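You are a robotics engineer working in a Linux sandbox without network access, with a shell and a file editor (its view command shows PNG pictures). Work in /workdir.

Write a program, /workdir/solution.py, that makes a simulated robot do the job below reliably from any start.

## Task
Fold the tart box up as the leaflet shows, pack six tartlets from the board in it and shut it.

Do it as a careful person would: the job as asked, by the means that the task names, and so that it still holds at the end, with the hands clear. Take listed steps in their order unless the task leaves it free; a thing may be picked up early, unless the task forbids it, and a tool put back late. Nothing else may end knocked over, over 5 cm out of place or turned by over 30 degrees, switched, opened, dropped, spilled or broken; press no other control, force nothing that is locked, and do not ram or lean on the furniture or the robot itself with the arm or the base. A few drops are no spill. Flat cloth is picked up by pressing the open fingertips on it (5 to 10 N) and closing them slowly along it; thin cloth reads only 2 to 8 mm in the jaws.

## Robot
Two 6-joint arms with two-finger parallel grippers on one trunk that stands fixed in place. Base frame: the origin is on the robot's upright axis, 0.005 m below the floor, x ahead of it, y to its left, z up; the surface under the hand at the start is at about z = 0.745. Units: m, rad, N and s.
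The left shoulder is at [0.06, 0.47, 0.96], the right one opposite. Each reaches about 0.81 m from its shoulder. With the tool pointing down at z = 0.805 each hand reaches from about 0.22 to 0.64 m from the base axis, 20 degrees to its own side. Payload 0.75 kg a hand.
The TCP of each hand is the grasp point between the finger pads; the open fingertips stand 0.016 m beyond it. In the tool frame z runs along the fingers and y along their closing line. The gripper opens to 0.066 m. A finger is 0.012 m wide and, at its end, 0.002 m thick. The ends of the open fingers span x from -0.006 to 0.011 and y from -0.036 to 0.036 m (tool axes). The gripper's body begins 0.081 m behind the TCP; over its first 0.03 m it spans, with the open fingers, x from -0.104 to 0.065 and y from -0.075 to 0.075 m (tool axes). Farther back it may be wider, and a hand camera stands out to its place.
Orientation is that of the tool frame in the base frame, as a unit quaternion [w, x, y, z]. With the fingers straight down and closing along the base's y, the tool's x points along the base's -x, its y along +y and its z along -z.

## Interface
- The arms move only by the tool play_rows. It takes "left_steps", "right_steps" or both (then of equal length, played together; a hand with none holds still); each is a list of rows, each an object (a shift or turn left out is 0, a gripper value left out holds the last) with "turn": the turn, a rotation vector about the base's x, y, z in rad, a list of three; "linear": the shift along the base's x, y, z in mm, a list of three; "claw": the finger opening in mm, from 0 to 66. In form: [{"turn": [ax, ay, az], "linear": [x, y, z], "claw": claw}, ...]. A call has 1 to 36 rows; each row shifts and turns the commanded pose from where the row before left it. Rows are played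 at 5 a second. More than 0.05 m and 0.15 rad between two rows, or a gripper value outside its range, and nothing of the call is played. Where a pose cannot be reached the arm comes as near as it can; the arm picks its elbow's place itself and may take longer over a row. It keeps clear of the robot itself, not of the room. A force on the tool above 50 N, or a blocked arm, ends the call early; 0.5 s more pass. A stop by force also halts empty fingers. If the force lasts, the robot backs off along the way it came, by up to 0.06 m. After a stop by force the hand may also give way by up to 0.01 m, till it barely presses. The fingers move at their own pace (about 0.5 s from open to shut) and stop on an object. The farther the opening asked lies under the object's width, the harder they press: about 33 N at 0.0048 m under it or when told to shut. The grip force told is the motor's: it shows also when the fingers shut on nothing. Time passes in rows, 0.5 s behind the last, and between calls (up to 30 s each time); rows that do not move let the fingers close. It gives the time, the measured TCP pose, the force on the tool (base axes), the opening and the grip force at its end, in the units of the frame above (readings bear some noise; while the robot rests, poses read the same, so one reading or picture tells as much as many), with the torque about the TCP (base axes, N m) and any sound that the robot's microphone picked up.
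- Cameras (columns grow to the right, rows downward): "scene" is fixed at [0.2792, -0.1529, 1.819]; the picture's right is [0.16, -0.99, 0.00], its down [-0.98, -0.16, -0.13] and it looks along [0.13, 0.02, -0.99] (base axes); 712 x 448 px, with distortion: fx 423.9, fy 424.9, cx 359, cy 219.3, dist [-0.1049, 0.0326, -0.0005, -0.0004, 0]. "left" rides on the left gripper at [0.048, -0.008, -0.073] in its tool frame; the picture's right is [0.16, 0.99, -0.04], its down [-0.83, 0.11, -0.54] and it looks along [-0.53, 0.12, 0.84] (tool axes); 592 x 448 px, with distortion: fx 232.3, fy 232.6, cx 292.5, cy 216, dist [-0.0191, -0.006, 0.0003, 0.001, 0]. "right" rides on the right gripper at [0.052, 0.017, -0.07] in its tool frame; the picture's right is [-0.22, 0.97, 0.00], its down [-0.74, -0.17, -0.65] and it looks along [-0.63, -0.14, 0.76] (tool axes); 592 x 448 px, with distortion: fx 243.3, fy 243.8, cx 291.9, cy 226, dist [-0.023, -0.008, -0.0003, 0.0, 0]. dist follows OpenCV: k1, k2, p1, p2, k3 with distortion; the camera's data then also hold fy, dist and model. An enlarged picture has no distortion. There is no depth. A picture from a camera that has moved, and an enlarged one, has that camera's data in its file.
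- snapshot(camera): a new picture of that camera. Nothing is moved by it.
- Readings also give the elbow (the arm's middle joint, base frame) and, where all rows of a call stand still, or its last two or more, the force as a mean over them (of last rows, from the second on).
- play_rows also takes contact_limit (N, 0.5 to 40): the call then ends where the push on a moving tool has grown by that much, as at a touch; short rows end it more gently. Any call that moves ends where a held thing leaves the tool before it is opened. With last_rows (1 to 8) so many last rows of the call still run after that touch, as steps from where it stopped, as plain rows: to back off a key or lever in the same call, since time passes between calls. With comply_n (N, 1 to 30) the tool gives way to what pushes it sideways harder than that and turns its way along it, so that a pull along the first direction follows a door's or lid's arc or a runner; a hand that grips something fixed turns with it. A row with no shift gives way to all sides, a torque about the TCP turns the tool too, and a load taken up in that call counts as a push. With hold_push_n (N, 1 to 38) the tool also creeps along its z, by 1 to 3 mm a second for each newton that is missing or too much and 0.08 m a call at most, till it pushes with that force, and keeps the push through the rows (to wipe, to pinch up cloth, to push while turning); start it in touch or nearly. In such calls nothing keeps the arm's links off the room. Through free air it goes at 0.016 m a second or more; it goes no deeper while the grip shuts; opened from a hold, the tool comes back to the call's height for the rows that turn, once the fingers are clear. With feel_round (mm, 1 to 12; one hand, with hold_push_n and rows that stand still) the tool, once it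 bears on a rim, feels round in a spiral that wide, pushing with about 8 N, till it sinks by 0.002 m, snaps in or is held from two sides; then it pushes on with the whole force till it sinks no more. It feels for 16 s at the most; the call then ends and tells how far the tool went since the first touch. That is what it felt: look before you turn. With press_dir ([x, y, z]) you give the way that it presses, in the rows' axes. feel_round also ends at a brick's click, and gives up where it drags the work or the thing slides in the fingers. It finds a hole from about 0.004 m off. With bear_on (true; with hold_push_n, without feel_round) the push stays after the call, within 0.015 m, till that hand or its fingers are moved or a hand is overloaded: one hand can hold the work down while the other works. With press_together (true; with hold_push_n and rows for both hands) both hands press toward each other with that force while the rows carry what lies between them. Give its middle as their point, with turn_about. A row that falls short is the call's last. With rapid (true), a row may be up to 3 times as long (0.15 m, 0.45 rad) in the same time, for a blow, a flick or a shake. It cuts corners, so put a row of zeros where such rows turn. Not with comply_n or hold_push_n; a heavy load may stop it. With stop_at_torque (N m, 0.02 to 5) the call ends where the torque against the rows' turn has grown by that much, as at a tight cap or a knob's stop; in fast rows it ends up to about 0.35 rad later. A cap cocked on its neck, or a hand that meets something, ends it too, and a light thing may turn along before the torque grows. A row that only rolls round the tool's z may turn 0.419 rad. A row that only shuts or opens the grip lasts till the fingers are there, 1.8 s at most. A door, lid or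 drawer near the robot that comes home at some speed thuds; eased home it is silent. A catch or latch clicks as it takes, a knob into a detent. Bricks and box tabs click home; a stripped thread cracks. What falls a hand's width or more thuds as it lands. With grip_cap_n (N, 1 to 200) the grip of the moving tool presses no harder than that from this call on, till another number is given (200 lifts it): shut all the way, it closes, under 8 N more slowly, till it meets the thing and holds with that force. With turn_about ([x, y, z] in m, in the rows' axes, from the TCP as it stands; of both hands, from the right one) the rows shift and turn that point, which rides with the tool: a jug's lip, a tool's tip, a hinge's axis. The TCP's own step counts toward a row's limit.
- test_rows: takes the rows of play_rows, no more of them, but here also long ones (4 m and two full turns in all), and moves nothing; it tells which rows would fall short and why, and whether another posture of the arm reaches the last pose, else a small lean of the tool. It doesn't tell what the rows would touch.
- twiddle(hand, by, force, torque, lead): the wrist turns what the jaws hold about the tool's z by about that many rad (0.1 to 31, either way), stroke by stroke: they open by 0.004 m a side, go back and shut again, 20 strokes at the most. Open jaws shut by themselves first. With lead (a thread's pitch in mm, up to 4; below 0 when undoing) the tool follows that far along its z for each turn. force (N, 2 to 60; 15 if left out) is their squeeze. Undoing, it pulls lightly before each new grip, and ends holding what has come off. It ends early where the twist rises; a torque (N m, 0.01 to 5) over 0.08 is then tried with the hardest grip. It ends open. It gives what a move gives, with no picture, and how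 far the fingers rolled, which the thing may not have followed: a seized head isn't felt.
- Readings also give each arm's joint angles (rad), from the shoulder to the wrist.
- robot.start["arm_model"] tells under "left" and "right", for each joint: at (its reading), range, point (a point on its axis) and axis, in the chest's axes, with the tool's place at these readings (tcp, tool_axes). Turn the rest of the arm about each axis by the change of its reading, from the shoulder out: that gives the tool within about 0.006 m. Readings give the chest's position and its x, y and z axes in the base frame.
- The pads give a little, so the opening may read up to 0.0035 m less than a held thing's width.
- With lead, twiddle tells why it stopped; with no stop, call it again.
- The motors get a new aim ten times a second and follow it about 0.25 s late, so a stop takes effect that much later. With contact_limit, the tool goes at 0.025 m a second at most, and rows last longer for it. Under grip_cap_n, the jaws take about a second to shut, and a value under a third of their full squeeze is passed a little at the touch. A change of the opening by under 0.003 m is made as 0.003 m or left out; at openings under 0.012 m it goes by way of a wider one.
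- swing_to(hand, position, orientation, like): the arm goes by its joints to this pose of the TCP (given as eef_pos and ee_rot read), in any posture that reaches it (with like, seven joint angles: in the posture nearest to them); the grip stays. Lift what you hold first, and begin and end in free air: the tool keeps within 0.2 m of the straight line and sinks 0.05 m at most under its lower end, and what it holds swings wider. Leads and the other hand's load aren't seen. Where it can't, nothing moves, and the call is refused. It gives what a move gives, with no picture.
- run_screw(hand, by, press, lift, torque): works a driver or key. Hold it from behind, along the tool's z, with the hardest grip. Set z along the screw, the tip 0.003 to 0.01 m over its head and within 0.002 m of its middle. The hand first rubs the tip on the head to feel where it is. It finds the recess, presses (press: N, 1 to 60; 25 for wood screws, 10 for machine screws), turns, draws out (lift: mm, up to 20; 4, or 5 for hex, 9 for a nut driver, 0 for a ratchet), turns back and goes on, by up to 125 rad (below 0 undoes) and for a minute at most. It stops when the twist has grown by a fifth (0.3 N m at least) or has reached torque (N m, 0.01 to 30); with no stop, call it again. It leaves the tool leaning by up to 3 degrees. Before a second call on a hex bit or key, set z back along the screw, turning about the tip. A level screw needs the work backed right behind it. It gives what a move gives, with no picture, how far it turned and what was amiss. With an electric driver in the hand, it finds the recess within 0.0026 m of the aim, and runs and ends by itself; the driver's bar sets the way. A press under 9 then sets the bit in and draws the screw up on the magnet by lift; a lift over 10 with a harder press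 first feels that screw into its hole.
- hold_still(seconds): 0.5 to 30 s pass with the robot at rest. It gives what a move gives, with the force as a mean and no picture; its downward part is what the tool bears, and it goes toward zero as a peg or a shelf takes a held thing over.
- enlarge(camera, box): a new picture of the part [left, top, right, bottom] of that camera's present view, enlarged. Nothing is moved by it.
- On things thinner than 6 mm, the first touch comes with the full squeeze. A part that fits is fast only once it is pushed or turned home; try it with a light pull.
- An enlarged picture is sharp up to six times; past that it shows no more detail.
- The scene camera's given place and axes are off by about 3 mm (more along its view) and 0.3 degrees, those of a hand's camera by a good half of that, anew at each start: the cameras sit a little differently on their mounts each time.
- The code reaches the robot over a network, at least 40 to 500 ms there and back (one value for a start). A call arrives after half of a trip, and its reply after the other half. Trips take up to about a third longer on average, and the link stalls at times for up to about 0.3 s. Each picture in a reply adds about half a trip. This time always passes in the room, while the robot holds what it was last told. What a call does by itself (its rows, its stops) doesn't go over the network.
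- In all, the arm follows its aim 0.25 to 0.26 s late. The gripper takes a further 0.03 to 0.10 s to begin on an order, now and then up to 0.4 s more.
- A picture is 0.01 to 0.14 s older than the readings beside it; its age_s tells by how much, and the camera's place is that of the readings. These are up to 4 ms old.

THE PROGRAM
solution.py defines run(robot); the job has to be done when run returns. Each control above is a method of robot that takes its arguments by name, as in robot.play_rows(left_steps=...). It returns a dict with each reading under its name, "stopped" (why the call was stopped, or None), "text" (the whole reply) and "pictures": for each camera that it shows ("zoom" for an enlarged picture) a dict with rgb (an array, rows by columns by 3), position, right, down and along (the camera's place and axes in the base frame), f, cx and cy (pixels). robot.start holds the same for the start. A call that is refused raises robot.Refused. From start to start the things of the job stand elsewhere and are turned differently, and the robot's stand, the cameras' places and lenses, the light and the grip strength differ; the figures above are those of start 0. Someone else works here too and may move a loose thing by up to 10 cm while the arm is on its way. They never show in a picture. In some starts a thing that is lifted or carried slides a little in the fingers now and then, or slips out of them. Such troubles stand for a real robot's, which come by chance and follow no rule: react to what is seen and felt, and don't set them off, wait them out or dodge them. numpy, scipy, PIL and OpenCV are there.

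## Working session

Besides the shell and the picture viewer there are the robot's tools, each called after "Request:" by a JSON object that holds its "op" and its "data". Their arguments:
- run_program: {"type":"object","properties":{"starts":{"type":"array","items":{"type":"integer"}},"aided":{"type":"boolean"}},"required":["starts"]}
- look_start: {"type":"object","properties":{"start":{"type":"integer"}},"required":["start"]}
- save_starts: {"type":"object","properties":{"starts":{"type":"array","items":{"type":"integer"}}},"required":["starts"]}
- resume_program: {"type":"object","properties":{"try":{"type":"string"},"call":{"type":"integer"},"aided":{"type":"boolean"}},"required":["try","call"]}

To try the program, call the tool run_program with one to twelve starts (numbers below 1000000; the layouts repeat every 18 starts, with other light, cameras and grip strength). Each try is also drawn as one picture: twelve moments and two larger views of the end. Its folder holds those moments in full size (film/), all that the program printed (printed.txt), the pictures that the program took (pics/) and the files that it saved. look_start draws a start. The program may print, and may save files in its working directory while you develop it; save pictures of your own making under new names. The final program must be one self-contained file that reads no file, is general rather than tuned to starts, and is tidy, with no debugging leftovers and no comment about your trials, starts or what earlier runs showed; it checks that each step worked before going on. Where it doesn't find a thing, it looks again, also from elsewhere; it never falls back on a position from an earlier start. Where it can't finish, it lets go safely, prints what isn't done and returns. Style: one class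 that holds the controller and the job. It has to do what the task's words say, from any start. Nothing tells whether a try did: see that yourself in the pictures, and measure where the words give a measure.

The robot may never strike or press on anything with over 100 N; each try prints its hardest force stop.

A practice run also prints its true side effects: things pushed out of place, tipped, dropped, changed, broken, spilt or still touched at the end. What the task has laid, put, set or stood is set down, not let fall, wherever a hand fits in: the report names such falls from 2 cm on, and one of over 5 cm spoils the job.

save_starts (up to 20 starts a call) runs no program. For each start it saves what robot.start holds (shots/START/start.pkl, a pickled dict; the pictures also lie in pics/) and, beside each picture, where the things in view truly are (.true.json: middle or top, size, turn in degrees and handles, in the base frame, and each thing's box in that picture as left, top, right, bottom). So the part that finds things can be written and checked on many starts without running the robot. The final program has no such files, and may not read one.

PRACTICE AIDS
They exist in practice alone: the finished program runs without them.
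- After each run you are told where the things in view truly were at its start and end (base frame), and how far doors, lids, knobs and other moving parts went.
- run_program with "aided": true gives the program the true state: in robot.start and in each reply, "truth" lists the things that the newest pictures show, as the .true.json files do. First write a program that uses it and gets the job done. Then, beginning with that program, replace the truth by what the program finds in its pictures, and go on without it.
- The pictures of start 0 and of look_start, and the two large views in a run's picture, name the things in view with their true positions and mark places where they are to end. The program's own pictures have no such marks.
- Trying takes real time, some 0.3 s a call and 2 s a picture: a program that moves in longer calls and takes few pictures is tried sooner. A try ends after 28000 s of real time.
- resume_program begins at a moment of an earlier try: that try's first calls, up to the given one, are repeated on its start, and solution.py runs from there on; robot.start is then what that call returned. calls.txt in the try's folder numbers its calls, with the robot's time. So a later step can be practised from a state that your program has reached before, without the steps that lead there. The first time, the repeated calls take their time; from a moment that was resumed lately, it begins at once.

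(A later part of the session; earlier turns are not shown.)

```bash
cd /workdir && cat src/a_head.py src/c_ctl.py
```

```text
"""Fold the tart box, pack six tartlets in it and shut it."""
import re

import cv2
import numpy as np
from scipy.spatial.transform import Rotation


def vec(*values):
    return np.array(values, float)


def unit(v):
    v = np.asarray(v, float)
    return v / (np.linalg.norm(v, axis=-1, keepdims=True) + 1e-12)


def sin(degrees):
    return np.sin(np.radians(degrees))


def cos(degrees):
    return np.cos(np.radians(degrees))


def bearing(v):
    return np.degrees(np.arctan2(v[1], v[0]))


def turn(rotation_vector):
    return cv2.Rodrigues(np.asarray(rotation_vector, float))[0]


def about(axis, degrees):
    return turn(np.radians(degrees) * np.asarray(axis, float))


def rotvec(matrix):
    return Rotation.from_matrix(matrix).as_rotvec()


def tool_axes(along, closing):
    """The tool's orientation from the way its fingers point and the line they close on."""
    z = unit(along)
    y = unit(closing - z * (closing @ z))
    return np.c_[np.cross(y, z), y, z]


X, Y, Z = np.eye(3)
HANDS = ("left", "right")

# The arms. All lengths in this program are in mm.
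SHOULDER = {"left": vec(60, 470, 960), "right": vec(60, -470, 960)}
JOINT_SIGN = {"left": vec(-1, 1, 1, -1, 1, -1), "right": np.ones(6)}
UPPER_ARM, FOREARM, HAND, ELBOW_CRANK = 305.85, 300.0, 199.8, 0.196
JOINT_LOW = vec(-3.054, -1.815, 0.26, -3.054, 0.26, -3.054)      # elbow and wrist stay short of straight
JOINT_HIGH = vec(3.054, 1.22, 3.106, 3.054, 2.199, 3.054)
JOINT_GIVE = 0.05                                               # how far past these a joint may stray
JOINT_STICTION = vec(3.8, 12.5, 8.5, 3, 2.5, 5) / 1000          # rad
JOINT_STIFFNESS = vec(90, 235, 220, 70, 130, 25) * 1000         # N mm / rad


def forward(hand, q):
    """The TCP's place and axes, and the Jacobian of its place and turn."""
    swivel = turn(Z * q[0])
    elbow = SHOULDER[hand] + swivel @ turn(Y * (q[1] + ELBOW_CRANK)) @ Z * UPPER_ARM
    forearm = swivel @ turn(Y * (q[1] + q[2])) @ turn(Z * q[3])
    wrist = elbow + forearm[:, 2] * FOREARM
    axes = forearm @ turn(Y * q[4]) @ turn(Z * q[5])
    tcp = wrist + axes[:, 2] * HAND
    spins = np.array([Z, swivel[:, 1], swivel[:, 1], forearm[:, 2], forearm[:, 1], axes[:, 2]])
    pivots = np.array([SHOULDER[hand], SHOULDER[hand], elbow, wrist, wrist, wrist])
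    return tcp, axes, spins, pivots


def inverse(hand, tcp, axes):
    """The joint angles for a TCP pose, or None beyond the arm's length."""
    wrist = tcp - axes[:, 2] * HAND - SHOULDER[hand]
    c = (wrist @ wrist - UPPER_ARM ** 2 - FOREARM ** 2) / (2 * UPPER_ARM * FOREARM)
    if abs(c) > 1:
        return None
    bend = np.arccos(c)
    swivel = np.arctan2(wrist[1], wrist[0])
    lift = np.arctan2(np.hypot(*wrist[:2]), wrist[2]) - np.arctan2(FOREARM * np.sin(bend), UPPER_ARM + FOREARM * c)
    m = (turn(Z * swivel) @ turn(Y * (lift + bend))).T @ axes
    return vec(swivel, lift - ELBOW_CRANK, bend + ELBOW_CRANK, np.arctan2(m[1, 2], m[0, 2]),
               np.arccos(np.clip(m[2, 2], -1, 1)), np.arctan2(m[2, 1], -m[2, 0]))


# The blank, laid flat: x runs across it, y from the front wall to the lid, and the origin is under the
# middle of the base. Each panel: its parent, the way out over its crease, the crease's distance, its corners.
CARD = 3.2


def strip(near_half, near, far_half, far):
    return [(-near_half, near), (near_half, near), (far_half, far), (-far_half, far)]


PANELS = {
    "base": (None, Y, 0, strip(96.5, -86.5, 96.5, 86.5)),
    "front wall": ("base", -Y, 86.5, strip(98.1, -86.5, 98.1, -133.5)),
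    "wall top": ("front wall", -Y, 133.5, strip(93.8, -133.5, 93.5, -140.5)),
    "inner wall": ("wall top", -Y, 140.5, strip(93.5, -140.5, 90.8, -185.3)),
    "back wall": ("base", Y, 86.5, strip(96.6, 86.5, 96.6, 134.3)),
    "lid": ("back wall", Y, 134.3, strip(92.7, 134.3, 92.7, 297)),
    "lid flap": ("lid", Y, 297, strip(87.6, 297, 75.3, 336)),
}
SIDES = {-1: "left", 1: "right"}
for _sign, _side in SIDES.items():
    for _name, _parent, _out, _crease, _corners in (
            ("side", "base", X * _sign, 96.5, [(96.5, -83.5), (143.7, -83.5), (143.7, 83.5), (96.5, 83.5)]),
            ("front ear", _side + " side", -Y, 83.3, [(100.3, -83.3), (100.3, -143), (131.4, -143), (141.7, -123.2), (141.7, -83.3)]),
            ("back ear", _side + " side", Y, 83.3, [(100.3, 83.3), (100.3, 138), (131.5, 138), (141.7, 117.8), (141.7, 83.3)]),
            ("tab", "inner wall", -Y, 185.3, [(35.5, -185.3), (38, -188.3), (68.5, -188.3), (71, -185.3)]),
            ("lid wing", "lid", X * _sign, 92.7, [(92.7, 138), (107, 146.7), (115, 155), (123.3, 167.5), (131.3, 183.5),
                                                 (131.3, 275), (92.7, 290.5)])):
        PANELS[_side + " " + _name] = (_parent, _out, _crease, [(x * _sign, y) for x, y in _corners])
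LID_ANGLES = {"back wall": 3, "lid": 6, "lid flap": 8}
LID_SHUT, LID_SPRUNG = (90, 90, 90), (53, 52, 55)
LID_HOLDS = [(sense, aside) for sense in (1, -1) for aside in (0, 10, 20, -10)]
SIDE_WALLS = ("left side", "right side")
FRONT_STEPS = SIDE_WALLS + ("left front ear", "right front ear", "front")
CREASES = [name for name in PANELS if name != "base" and not name.endswith("tab")]


def rest_angle(folded):
    """What is left of a fold when the card has sprung back."""
    return 0.63 * (folded - 12)


def on_lid(above, span):
    """A fingertip's y and z on the lid, `span` from its crease, when it is `above` degrees from shut."""
    return vec(86.5, 49.4) + span * vec(-cos(above), sin(above)) + 2.6 * vec(sin(above), cos(above))


def on_lid_flap(above, folded, span=29):
    return on_lid(above, 162.7) - on_lid(above, 0) + on_lid(above - folded, span)


def panel_frames(angles):
    """For each panel, the turn and shift that take it from the flat blank to the box with these crease angles."""
    frames = {"base": (np.eye(3), np.zeros(3))}
    for name, (parent, out, crease, _) in list(PANELS.items())[1:]:
        axes, shift = frames[parent]
        if angles.get(name):
            fold, pivot = about(vec(out[1], -out[0], 0), angles[name]), out * crease + Z * CARD / 2
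            axes, shift = axes @ fold, shift + axes @ (pivot - fold @ pivot)
        frames[name] = axes, shift
    return frames


def panel_edges(corners):
    """Start, end and outward normal of each edge of a convex panel, halfway through the card."""
    start = np.c_[corners, np.full(len(corners), CARD / 2)]
    end = np.roll(start, -1, 0)
    out = unit(np.cross(end - start, Z))
    return start, end, out * np.sign(((start - start.mean(0)) * out).sum(1))[:, None]


def rim_points(spacing=4.0):
    """Points along all panels' edges: panel number, place and outward normal."""
    found = []
    for number, panel in enumerate(PANELS.values()):
        for a, b, out in zip(*panel_edges(panel[3])):
            count = int(np.linalg.norm(b - a) / spacing) - 1
            found += [(number, a + (b - a) * (k + 1) / (count + 1), out) for k in range(count)]
    return [np.array(column) for column in zip(*found)]


RIM_PANEL, RIM_POINT, RIM_OUT = rim_points()


class Trouble(Exception):
    """A step did not go as it should."""


def gravity_sag(hand, q):
    """How far each joint gives under the arm's weight."""
    _, axes, spins, pivots = forward(hand, q)
    links = (unit(pivots[2] - pivots[1]), unit(pivots[3] - pivots[2]), axes[:, 2])
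    gives = (vec(0, 13, 0, 0, 0, 0), vec(0, 9, 10, 0, 0, 0), vec(0, 3, 3, 6, 6, 0))
    return (sum(spins @ np.cross(link, -Z) * give for link, give in zip(links, gives)) + vec(0, 0, 3, 0, 2, 0)) / 1000


def waypoint(at, axes, claw, finger=0, gap=None, push=(0, 0, 0), speed=20.0):
    """A fingertip (finger -1 or 1, 0 for midway) at a place, pushing with a force, reached at `speed` mm a row."""
    tip = vec(3, finger * ((claw if gap is None else gap) / 2 + 1), 16)
    return dict(tcp=at - axes @ tip, axes=axes, tip=tip, claw=float(claw), push=np.asarray(push, float), speed=speed)


def backed(point, by, claw):
    return dict(point, tcp=point["tcp"] - point["axes"][:, 2] * by, claw=claw, push=np.zeros(3), speed=20.0)


def shifted(point, by, **changes):
    return dict(point, tcp=point["tcp"] + by, **changes)


def taking(point, opening):
    """The way in to pinch something at a waypoint."""
    return [backed(point, 50, opening), backed(point, 0, opening)] + [backed(point, 0, 0)] * 4


def leaving(point):
    """The way to ease a pinch and draw back."""
    return [backed(point, 0, claw) for claw in (0, 8, 14, 24, 24)] + [backed(point, 45, 24)]


def pinching(way, opening):
    return taking(way[0], opening) + way + leaving(way[-1])


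BOARD, TARTLET_HEIGHT, TARTLET_RADIUS, FILLING_RADIUS = 12.0, 22.0, 25.0, 19.8
FILLING_FIT = 0.63      # a round shape that fits worse is no tartlet
TARTLET_GRIP = 44.0     # the opening at which the fingers hold a tartlet without denting it
CARRY_HEIGHT = 64.0     # of a tartlet's foot, which just clears the walls
SEATS = np.array([(x, y, CARD) for x in (0, 56, -56) for y in (33, -31)])
PLINTH_EDGE, PLINTH_TOP = 181.0, 875.0
BEYOND_REACH = 1000.0
HARDEST_PUSH = 41.0     # N, as the motors feel it
HAND_HULL = np.array([(x, y, z) for x, half, z in ((3, 36, 16), (-18, 22, -38), (24, 22, -38), (-25, 70, -75), (25, 70, -75), (-25, 70, -115),
                                                   (25, 70, -115), (-115, 25, -100), (-115, 25, -145), (50, 25, -70), (-30, 35, -200), (30, 35, -200))
                      for y in (-half, half)], float)
HAND_BALLS = np.array([(3, 0, 0, 20), (0, -25, -45, 35), (0, 25, -45, 35), (0, -55, -95, 32), (0, 0, -95, 35), (0, 55, -95, 32),
                       (-85, 0, -122, 38), (57, 0, -78, 28), (0, 0, -150, 48), (0, 0, -200, 48)], float)
PARKING_SWIVELS = {"left": (47, -85), "right": (-25, -55, 85)}
WORK_AREA = np.array([(230, -380), (680, 560)], float)
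LANE = (300.0, 410.0)
ARM_ERRORS = vec(*[2.5] * 6, 8, 8, 8, 1.5, 1.5, 1.5, 0.2, 0.2, 0.2)
CELL = 4.0
GRID = np.dstack(np.meshgrid(np.arange(60, 900, CELL), np.arange(-600, 1000, CELL), indexing="ij"))


def on_grid(image, places):
    cells = np.clip(np.round((places[..., :2] - GRID[0, 0]) / CELL).astype(int), 0, np.array(image.shape[:2]) - 1)
    return image[cells[..., 0], cells[..., 1]]


def depth_in(mask):
    return CELL * cv2.distanceTransform(mask.astype(np.uint8), cv2.DIST_L2, 5)


def on_boxes(boxes, x, y):
    """Where a point of the box lies on the table, for each of several places of the box."""
    c, s = cos(boxes[:, 2]), sin(boxes[:, 2])
    return boxes[:, :2] + np.c_[x * c - y * s, x * s + y * c]


def finger_room(point, posts):
    """How far the fingers are from upright posts (x, y, top, radius)."""
    skin = np.array([(3 + (5.5 + 0.39 * up) * across, side * (point["claw"] / 2 + 2 + 0.36 * up), 16 - up)
                     for up in (0, 7, 14, 26, 38, 50) for across in (-1, 0, 1) for side in (-1, 1)])
    away = (point["tcp"] + skin @ point["axes"].T)[:, None] - posts[:, :3]
    return np.maximum(np.linalg.norm(away[..., :2], axis=2) - posts[:, 3], away[..., 2]).min()


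def hand_balls(way):
    return np.array([point["tcp"] + HAND_BALLS[:, :3] @ point["axes"].T for point in way])


def room_between(left, right):
    return (np.linalg.norm(left[:, None, :, None] - right[None, :, None], axis=-1) - HAND_BALLS[:, 3:] - HAND_BALLS[:, 3]).min()


class TartBoxJob:
    def __init__(self, robot):
        self.robot = robot
        self.reading = robot.start
        self.errors = {hand: np.zeros(15) for hand in HANDS}    # joint zeros, base shift, camera shift and turn
        self.commanded = {hand: self.read_pose(hand) for hand in HANDS}
        self.wanted = {hand: self.pose(hand) for hand in HANDS}
        self.claw = {hand: None for hand in HANDS}
        self.push = {hand: np.zeros(3) for hand in HANDS}
        self.lead = {hand: np.outer((1, -1), JOINT_STICTION) for hand in HANDS}    # of the command, going up and down
        self.heading = {hand: np.zeros(6) for hand in HANDS}
        self.vigour = dict.fromkeys(HANDS, 1.0)                 # the share of a wanted push that is given
        self.clicks = 0
        self.table = 745.0
        self.overview = self.picture("scene", robot.start)
        self.parking = {hand: self.parking_place(hand) for hand in HANDS}
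        self.box = np.zeros(3)                                  # x, y, yaw
        self.angles = dict.fromkeys(CREASES, 0.0)
        self.heights = np.zeros(GRID.shape[:2])                 # of what else stands on the table
        self.support = self.board = np.zeros(GRID.shape[:2], np.uint8)
        self.filled = np.zeros(len(SEATS), bool)

    # ---- Arms

    def call(self, control, **arguments):
        reply = getattr(self.robot, control)(**arguments)
        if "left_eef_pos" in reply:
            self.reading = reply
            self.clicks += "".join(re.findall("heard.*", reply["text"])).count("click")
        return reply

    def read_pose(self, hand):
        w, x, y, z = self.reading[hand + "_ee_rot"]
        return np.array(self.reading[hand + "_eef_pos"]) * 1000, Rotation.from_quat([x, y, z, w]).as_matrix()

    def motors(self, hand):
        coarse = np.delete(self.reading[hand + "_joint angles"], 2) * JOINT_SIGN[hand]
        fine = inverse(hand, *self.read_pose(hand))
        return fine if fine is not None and abs(fine - coarse).max() < 0.02 else coarse

    def pose(self, hand, motors=None, errors=None):
        """Where the TCP truly is."""
        errors = self.errors[hand] if errors is None else errors
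        tcp, axes = forward(hand, (self.motors(hand) if motors is None else motors) + np.radians(errors[:6]))[:2]
        return tcp + errors[6:9], axes

    def lag(self, hand):
        """How far the hand is short of where it is wanted, in the box's axes."""
        return (self.wanted[hand][0] - self.pose(hand)[0]) @ self.box_frame()[1]

    def gap(self, hand):
        return float(np.clip(self.reading[hand + "_finger_gap"] * 1000, 0, 66))

    def tip_height(self, hand, finger=0):
        tcp, axes = self.pose(hand)
        return (tcp + axes @ vec(3, finger * (self.gap(hand) / 2 + 1), 16))[2] - self.table

    def joints(self, hand, tcp, axes, margin=0.0):
        """The motor angles that truly give this pose, or None where the arm can't take it."""
        q = inverse(hand, tcp - self.errors[hand][6:9], axes)
        if q is None:
            return None
        q = q - np.radians(self.errors[hand][:6])
        return q if (q > JOINT_LOW + margin).all() and (q < JOINT_HIGH - margin).all() else None

    def shortfall(self, hand, point, margin=0.0):
        """How much too near the plinth or the things on the table the hand comes at a waypoint."""
        q = self.joints(hand, point["tcp"], point["axes"], margin)
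        if q is None:
            return BEYOND_REACH
        tcp, axes = self.command(hand, q, point["push"])
        hulls = np.r_[point["tcp"] + HAND_HULL @ point["axes"].T, tcp + HAND_HULL @ axes.T]
        plinth = np.minimum(PLINTH_EDGE + 40 * margin - hulls[:, 0], PLINTH_TOP - hulls[:, 2])
        return max(plinth.max(), (5 + 60 * margin - self.headroom(point)) / 3, 0.0)

    def headroom(self, point):
        """How far the hand, but for its fingertips, is above the things on the table."""
        hull = point["tcp"] + HAND_HULL[2:] @ point["axes"].T
        return (hull[:, 2] - self.table - on_grid(self.heights, hull)).min()

    def can_reach(self, hand, point, margin=0.15):
        return not self.shortfall(hand, point, margin)

    def effort(self, hand, way):
        """How awkward a way is: out of reach, near the arm's limits, much leaning, or much turning of the wrist."""
        shortfall = max(self.shortfall(hand, point) for point in way)
        if shortfall == BEYOND_REACH:
            return 20 * BEYOND_REACH
        swings = abs(np.diff([self.motors(hand)] + [self.joints(hand, point["tcp"], point["axes"]) for point in way], axis=0))
        if (swings[1:] > 1.5).any():
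            return 10 * BEYOND_REACH
        tight = (not all(self.can_reach(hand, point) for point in way)) + np.interp(min(map(self.headroom, way)), (5, 14), (2, 0))
        lean = sum(np.hypot(*point["axes"][:2, 2]) for point in (way[0], way[-1]))
        return 100 * bool(shortfall) + 20 * (shortfall + tight + lean) + 3 * swings[0].max()

    def best_ways(self, keep_clear=(), **choices):
        """Of several ways for one hand or both: those of least effort that keep the hands apart."""
        ways = [choices.get(hand) or [[dict(tcp=self.wanted[hand][0], axes=self.wanted[hand][1], push=self.push[hand])]] for hand in HANDS]
        cost = np.add.outer(*([self.effort(hand, way) for way in own] for hand, own in zip(HANDS, ways)))
        room = np.array([[room_between(left, right) for right in map(hand_balls, ways[1])]
                         for left in (hand_balls([*way, *keep_clear]) for way in ways[0])])
        best = np.unravel_index((cost + np.interp(room, (-100, 0, 25, 70), (3000, 110, 22, 0))).argmin(), cost.shape)
        if cost[best] > 100 or room[best] < 10: print("plan", round(cost[best]), round(room[best]))  # DEV
        if cost[best] >= 10 * BEYOND_REACH:
            raise Trouble("the box is out of reach")
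        chosen = [own[k] for hand, own, k in zip(HANDS, ways, best) if hand in choices]
        return chosen if len(chosen) > 1 else chosen[0]

    def command(self, hand, q, push):
        """The pose to command so that the joints come to q, allowing for their sag, their friction and the push wanted."""
        lead = (self.lead[hand] * (1 + np.outer((1, -1), self.heading[hand]))).mean(0)
        if push.any():
            tcp, _, spins, pivots = forward(hand, q)
            levers, force = np.cross(spins, tcp - pivots), np.linalg.norm(push)
            friction = np.linalg.solve(np.c_[levers, spins], lead * JOINT_STIFFNESS)[:3] @ push / force
            lead = lead + levers @ push * np.clip((HARDEST_PUSH - friction) / force, 0.5, 1) * self.vigour[hand] / JOINT_STIFFNESS
        return forward(hand, np.clip(q - gravity_sag(hand, q) + lead, JOINT_LOW + 0.01, JOINT_HIGH - 0.03))[:2]

    def play(self, commands, options):
        """Play as many of the commands (for each hand: place, axes, opening) as one call takes. Returns the rest, and why it stopped."""
        rows, done = {hand + "_steps": [] for hand in commands[0]}, []
        for number, command in enumerate(commands):
            steps = {hand: (tcp - self.commanded[hand][0], rotvec(axes @ self.commanded[hand][1].T)) for hand, (tcp, axes, _) in command.items()}
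            count = int(max(max(np.linalg.norm(shift) / 49, np.linalg.norm(spin) / 0.148) for shift, spin in steps.values())) + 1
            if len(done) + count > 36:
                break
            for hand, (tcp, axes, claw) in command.items():
                row = {"linear": list(steps[hand][0] / count), "turn": list(steps[hand][1] / count)}
                rows[hand + "_steps"] += [row if claw in (None, self.claw[hand]) else dict(row, claw=claw)] + [row] * (count - 1)
                self.commanded[hand], self.claw[hand] = (tcp, axes), claw
            done += [number] * count
        reply = self.call("play_rows", **rows, **options)
        if reply["stopped"] or "out of reach" in reply["text"]:
            self.wake(*commands[0])
        if not reply["stopped"]:
            return commands[done[-1] + 1:], None
        row = re.search(r"stopped in row (\d+)", reply["text"])
        return commands[done[:int(row[1]) if row else None][-1]:], reply["stopped"]

    def path(self, hand, way):
        """Joint angles, opening and push, row by row. A waypoint with no speed is reached by the joints' own way."""
        (tcp, axes), push = self.wanted[hand], self.push[hand]
        q = self.joints(hand, tcp, axes, -JOINT_GIVE)
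        steps = [(self.motors(hand) if q is None else q, self.claw[hand], push)]
        for point in way:
            begin, q0 = tcp + axes @ point["tip"], steps[-1][0]
            shift, spin = point["tcp"] + point["axes"] @ point["tip"] - begin, rotvec(point["axes"] @ axes.T)
            q1 = self.joints(hand, point["tcp"], point["axes"], -JOINT_GIVE)
            if q1 is None:
                raise Trouble(f"the {hand} arm can't reach there")
            if point["speed"]:
                count = int(max(np.linalg.norm(shift) / point["speed"], np.linalg.norm(spin) / 0.1)) + 1
            else:
                count = int(max(np.linalg.norm(shift) / 40, np.linalg.norm(spin) / 0.13, abs(q1 - q0).max() / 0.18)) + 1
            eased = point is way[-1] and np.linalg.norm(shift) > 8 * count
            for part in np.r_[1:count, [count - 0.4, count - 0.1] if eased else [], count] / count:
                now = turn(spin * part) @ axes
                q = self.joints(hand, begin + shift * part - now @ point["tip"], now, -JOINT_GIVE) if point["speed"] else q0 + (q1 - q0) * part
                if q is None or abs(q - steps[-1][0]).max() > 1:
                    raise Trouble(f"the {hand} arm can't follow that way")
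                steps.append((q, point["claw"], push + (point["push"] - push) * part))
            tcp, axes, push = point["tcp"], point["axes"], point["push"]
        return steps

    def move(self, left=(), right=(), carrying=False, **options):
        """Take one hand or both through waypoints."""
        ways = {hand: list(way) for hand, way in zip(HANDS, (left, right)) if len(way)}
        paths = {hand: self.path(hand, way) for hand, way in ways.items()}
        tracks = {hand: [] for hand in ways}
        for hand, path in paths.items():
            if path[-1][1] != path[-2][1]:
                path.append(path[-1])
            # The fingers answer a row sooner than the arm does, so they are told a row later.
            for (q_before, claw, _), (q, _, push) in zip(path, path[1:]):
                self.heading[hand] = np.clip(self.heading[hand] + (q - q_before) / 0.002, -1, 1)
                tracks[hand].append((*self.command(hand, q, push), claw))
            last = ways[hand][-1]
            self.wanted[hand], self.push[hand] = (last["tcp"], last["axes"]), last["push"]
        commands = [{hand: track[min(k, len(track) - 1)] for hand, track in tracks.items()} for k in range(max(map(len, tracks.values()), default=0))]
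        stops = 0
        while commands:
            commands, why = self.play(commands, options)
            stops += bool(why)
            # Card that parts from a finger while it is being folded stops a call too; the fold then goes on.
            if why and (carrying or stops > 4 or "left the tool" not in why):
                for hand in ways:
                    self.wanted[hand], self.push[hand] = self.pose(hand), np.zeros(3)
                    self.vigour[hand] *= 0.85 if "force" in why else 1
                raise Trouble(why)
        for hand in ways:
            felt = np.linalg.norm(self.reading[hand + "_contact_force"])
            self.vigour[hand] = max(self.vigour[hand] * min((HARDEST_PUSH - 5) / (felt + 0.1), 1), 0.7)

    def settle(self, hand, way, within=1.5, **options):
        """Move through free air, then nudge the joints that friction has left off their aim."""
        for _ in range(4):
            self.move(**{hand: way}, **options)
            off = self.joints(hand, *self.wanted[hand], -JOINT_GIVE) - self.motors(hand)
            heading, usual = self.heading[hand], np.outer((1, -1), JOINT_STICTION)
            learnt = np.array([heading == 1, heading == -1]) * off * np.where(off * heading > 0, 0.7, 0.4)
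            self.lead[hand] = np.clip(self.lead[hand] + learnt, usual - 0.012, usual + 0.012)
            if np.linalg.norm(self.pose(hand)[0] - self.wanted[hand][0]) < within:
                return
            self.heading[hand], way = np.where(abs(off) > 0.001, np.sign(off), 0), way[-1:]

    def here(self, hand):
        tcp, axes = self.wanted[hand]
        return waypoint(tcp + axes @ vec(3, 0, 16), axes, self.gap(hand) if self.claw[hand] is None else self.claw[hand])

    def aloft(self, hand, point):
        """The waypoint raised clear of the box and the plinth, and drawn towards the shoulder as far as the arm needs it."""
        top = self.table + max(place_points(panel_frames(self.angles), RIM_PANEL, RIM_POINT)[:, 2].max(), 50)
        hull = point["tcp"] + HAND_HULL @ point["axes"].T
        tcp = point["tcp"] + Z * max((np.maximum(top, PLINTH_TOP * (hull[:, 0] < PLINTH_EDGE + 10)) + 35 - hull[:, 2]).max(), 0)
        for back in range(0, 100, 8):
            nearer = tcp + unit((SHOULDER[hand] - tcp + HAND * point["axes"][:, 2]) * (1, 1, 0)) * back
            q = self.joints(hand, nearer, point["axes"])
            if q is not None and q[2] > JOINT_LOW[2] + 0.1:
                return dict(point, tcp=nearer, push=np.zeros(3), speed=0)
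        return dict(point, speed=0)

    def route(self, hand, point):
        """The way to a waypoint over everything that lies on the table."""
        ends = [self.aloft(hand, self.here(hand)), self.aloft(hand, point)]
        first, last = (self.joints(hand, end["tcp"], end["axes"]) for end in ends)
        if first is None or last is None:
            return [ends[1], dict(point, speed=0)]
        middle = np.linspace(first, last, int(abs(last - first).max() / 0.7) + 2)
        # The arm swivels in that half of the way in which it is drawn in.
        middle[:, 0] = np.interp(np.linspace(0, 2, len(middle)) - (last[2] > first[2]), (0, 1), (first[0], last[0]))
        middle = [self.pose(hand, q) for q in middle[1:-1]]
        return [ends[0], *(self.aloft(hand, dict(ends[1], tcp=tcp, axes=axes)) for tcp, axes in middle), ends[1], dict(point, speed=0)]

    def travel(self, hand, point):
        self.move(**{hand: self.route(hand, point) + [point]})

    def approach(self, hand, way, within=2.5):
        """Come to rest at the second waypoint of a way, by way of the first."""
        self.lead[hand] = np.outer((1, -1), JOINT_STICTION)
        self.settle(hand, self.route(hand, way[0]) + [dict(way[1], speed=20)], within, grip_cap_n=200)

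    def follow(self, hand, way, within=2.5):
        self.approach(hand, way, within)
        self.move(**{hand: way[2:]})

    def parking_place(self, hand):
        """Where the arm waits without hiding the work from the scene camera."""
        def out_of_view(point):
            tcp, _, _, pivots = forward(hand, self.joints(hand, point["tcp"], point["axes"]))
            arm, eye = np.r_[np.linspace(pivots[2], pivots[3], 4), np.linspace(pivots[3], tcp, 4)], self.camera(self.overview)[0]
            shadow, nearness = self.shadow(arm)[:, :2], (eye[2] - arm[:, 2]) / (eye[2] - self.table)
            return min((np.maximum(WORK_AREA[0] - shadow, shadow - WORK_AREA[1]).max(1) * nearness).min(), 70)

        swivels = [about(Z, degrees) for degrees in PARKING_SWIVELS[hand]]
        return max((waypoint(SHOULDER[hand] + swivel @ vec(250, 0, 20), swivel @ tool_axes(-Z, Y), 66) for swivel in swivels), key=out_of_view)

    def park(self, *hands):
        self.move(**{hand: self.route(hand, self.parking[hand]) for hand in hands if not self.is_parked(hand)})

    def is_parked(self, hand):
        return np.linalg.norm(self.wanted[hand][0] - self.parking[hand]["tcp"]) < 1

    def hover(self, hand, place, closings, height):
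        """Hold the open hand over a place, for its camera to see it."""
        ahead = unit((place - SHOULDER[hand]) * (1, 1, 0))
        alongs = [ahead * sin(lean) - Z * cos(lean) for lean in range(0, 51, 10)]
        self.travel(hand, min((waypoint(place - along * height, tool_axes(along, closing), 66, speed=0) for along in alongs for closing in closings),
                              key=lambda point: self.effort(hand, [point])))

    def let_go(self):
        """Stop pushing, open each hand, draw it back the way it points, and park it."""
        def staying(hand):
            self.wanted[hand] = self.pose(hand)
            return self.here(hand)

        for hand in HANDS:
            for _ in range(3):
                ways = {other: [staying(other)] for other in HANDS if self.push[other].any()}
                way = [backed(staying(hand), by, min(self.gap(hand) + wider, 66))
                       for by, wider in ((0, 6), (0, 12), (0, 24), (0, 24), (20, 24), (45, 24))]
                ways[hand] = [point for point in way if self.shortfall(hand, point) < BEYOND_REACH]
                try:
                    self.move(**ways)
                    self.park(hand)
                    break
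                except Trouble as trouble:
                    print(f"The {hand} hand is held up: {trouble}")

    def wake(self, *loose):
        """Give both arms known commanded poses, which a stop resets. The loose hands stay where they are; others keep their aim."""
        def swing(hand):
            tcp, axes = self.commanded[hand]
            x, y, z, w = Rotation.from_matrix(axes).as_quat()
            try:
                return not self.call("swing_to", hand=hand, position=list(tcp / 1000), orientation=[w, x, y, z],
                                     like=list(self.reading[hand + "_joint angles"]))["stopped"]
            except self.robot.Refused:
                print("REFUSED", hand)  # DEV
                self.commanded[hand] = self.read_pose(hand)
                return True

        for hand in loose:
            self.heading[hand], self.claw[hand] = np.zeros(6), None
            self.commanded[hand] = self.command(hand, self.motors(hand), np.zeros(3))
        for _ in range(3):
            if all(map(swing, HANDS)):
                return
```

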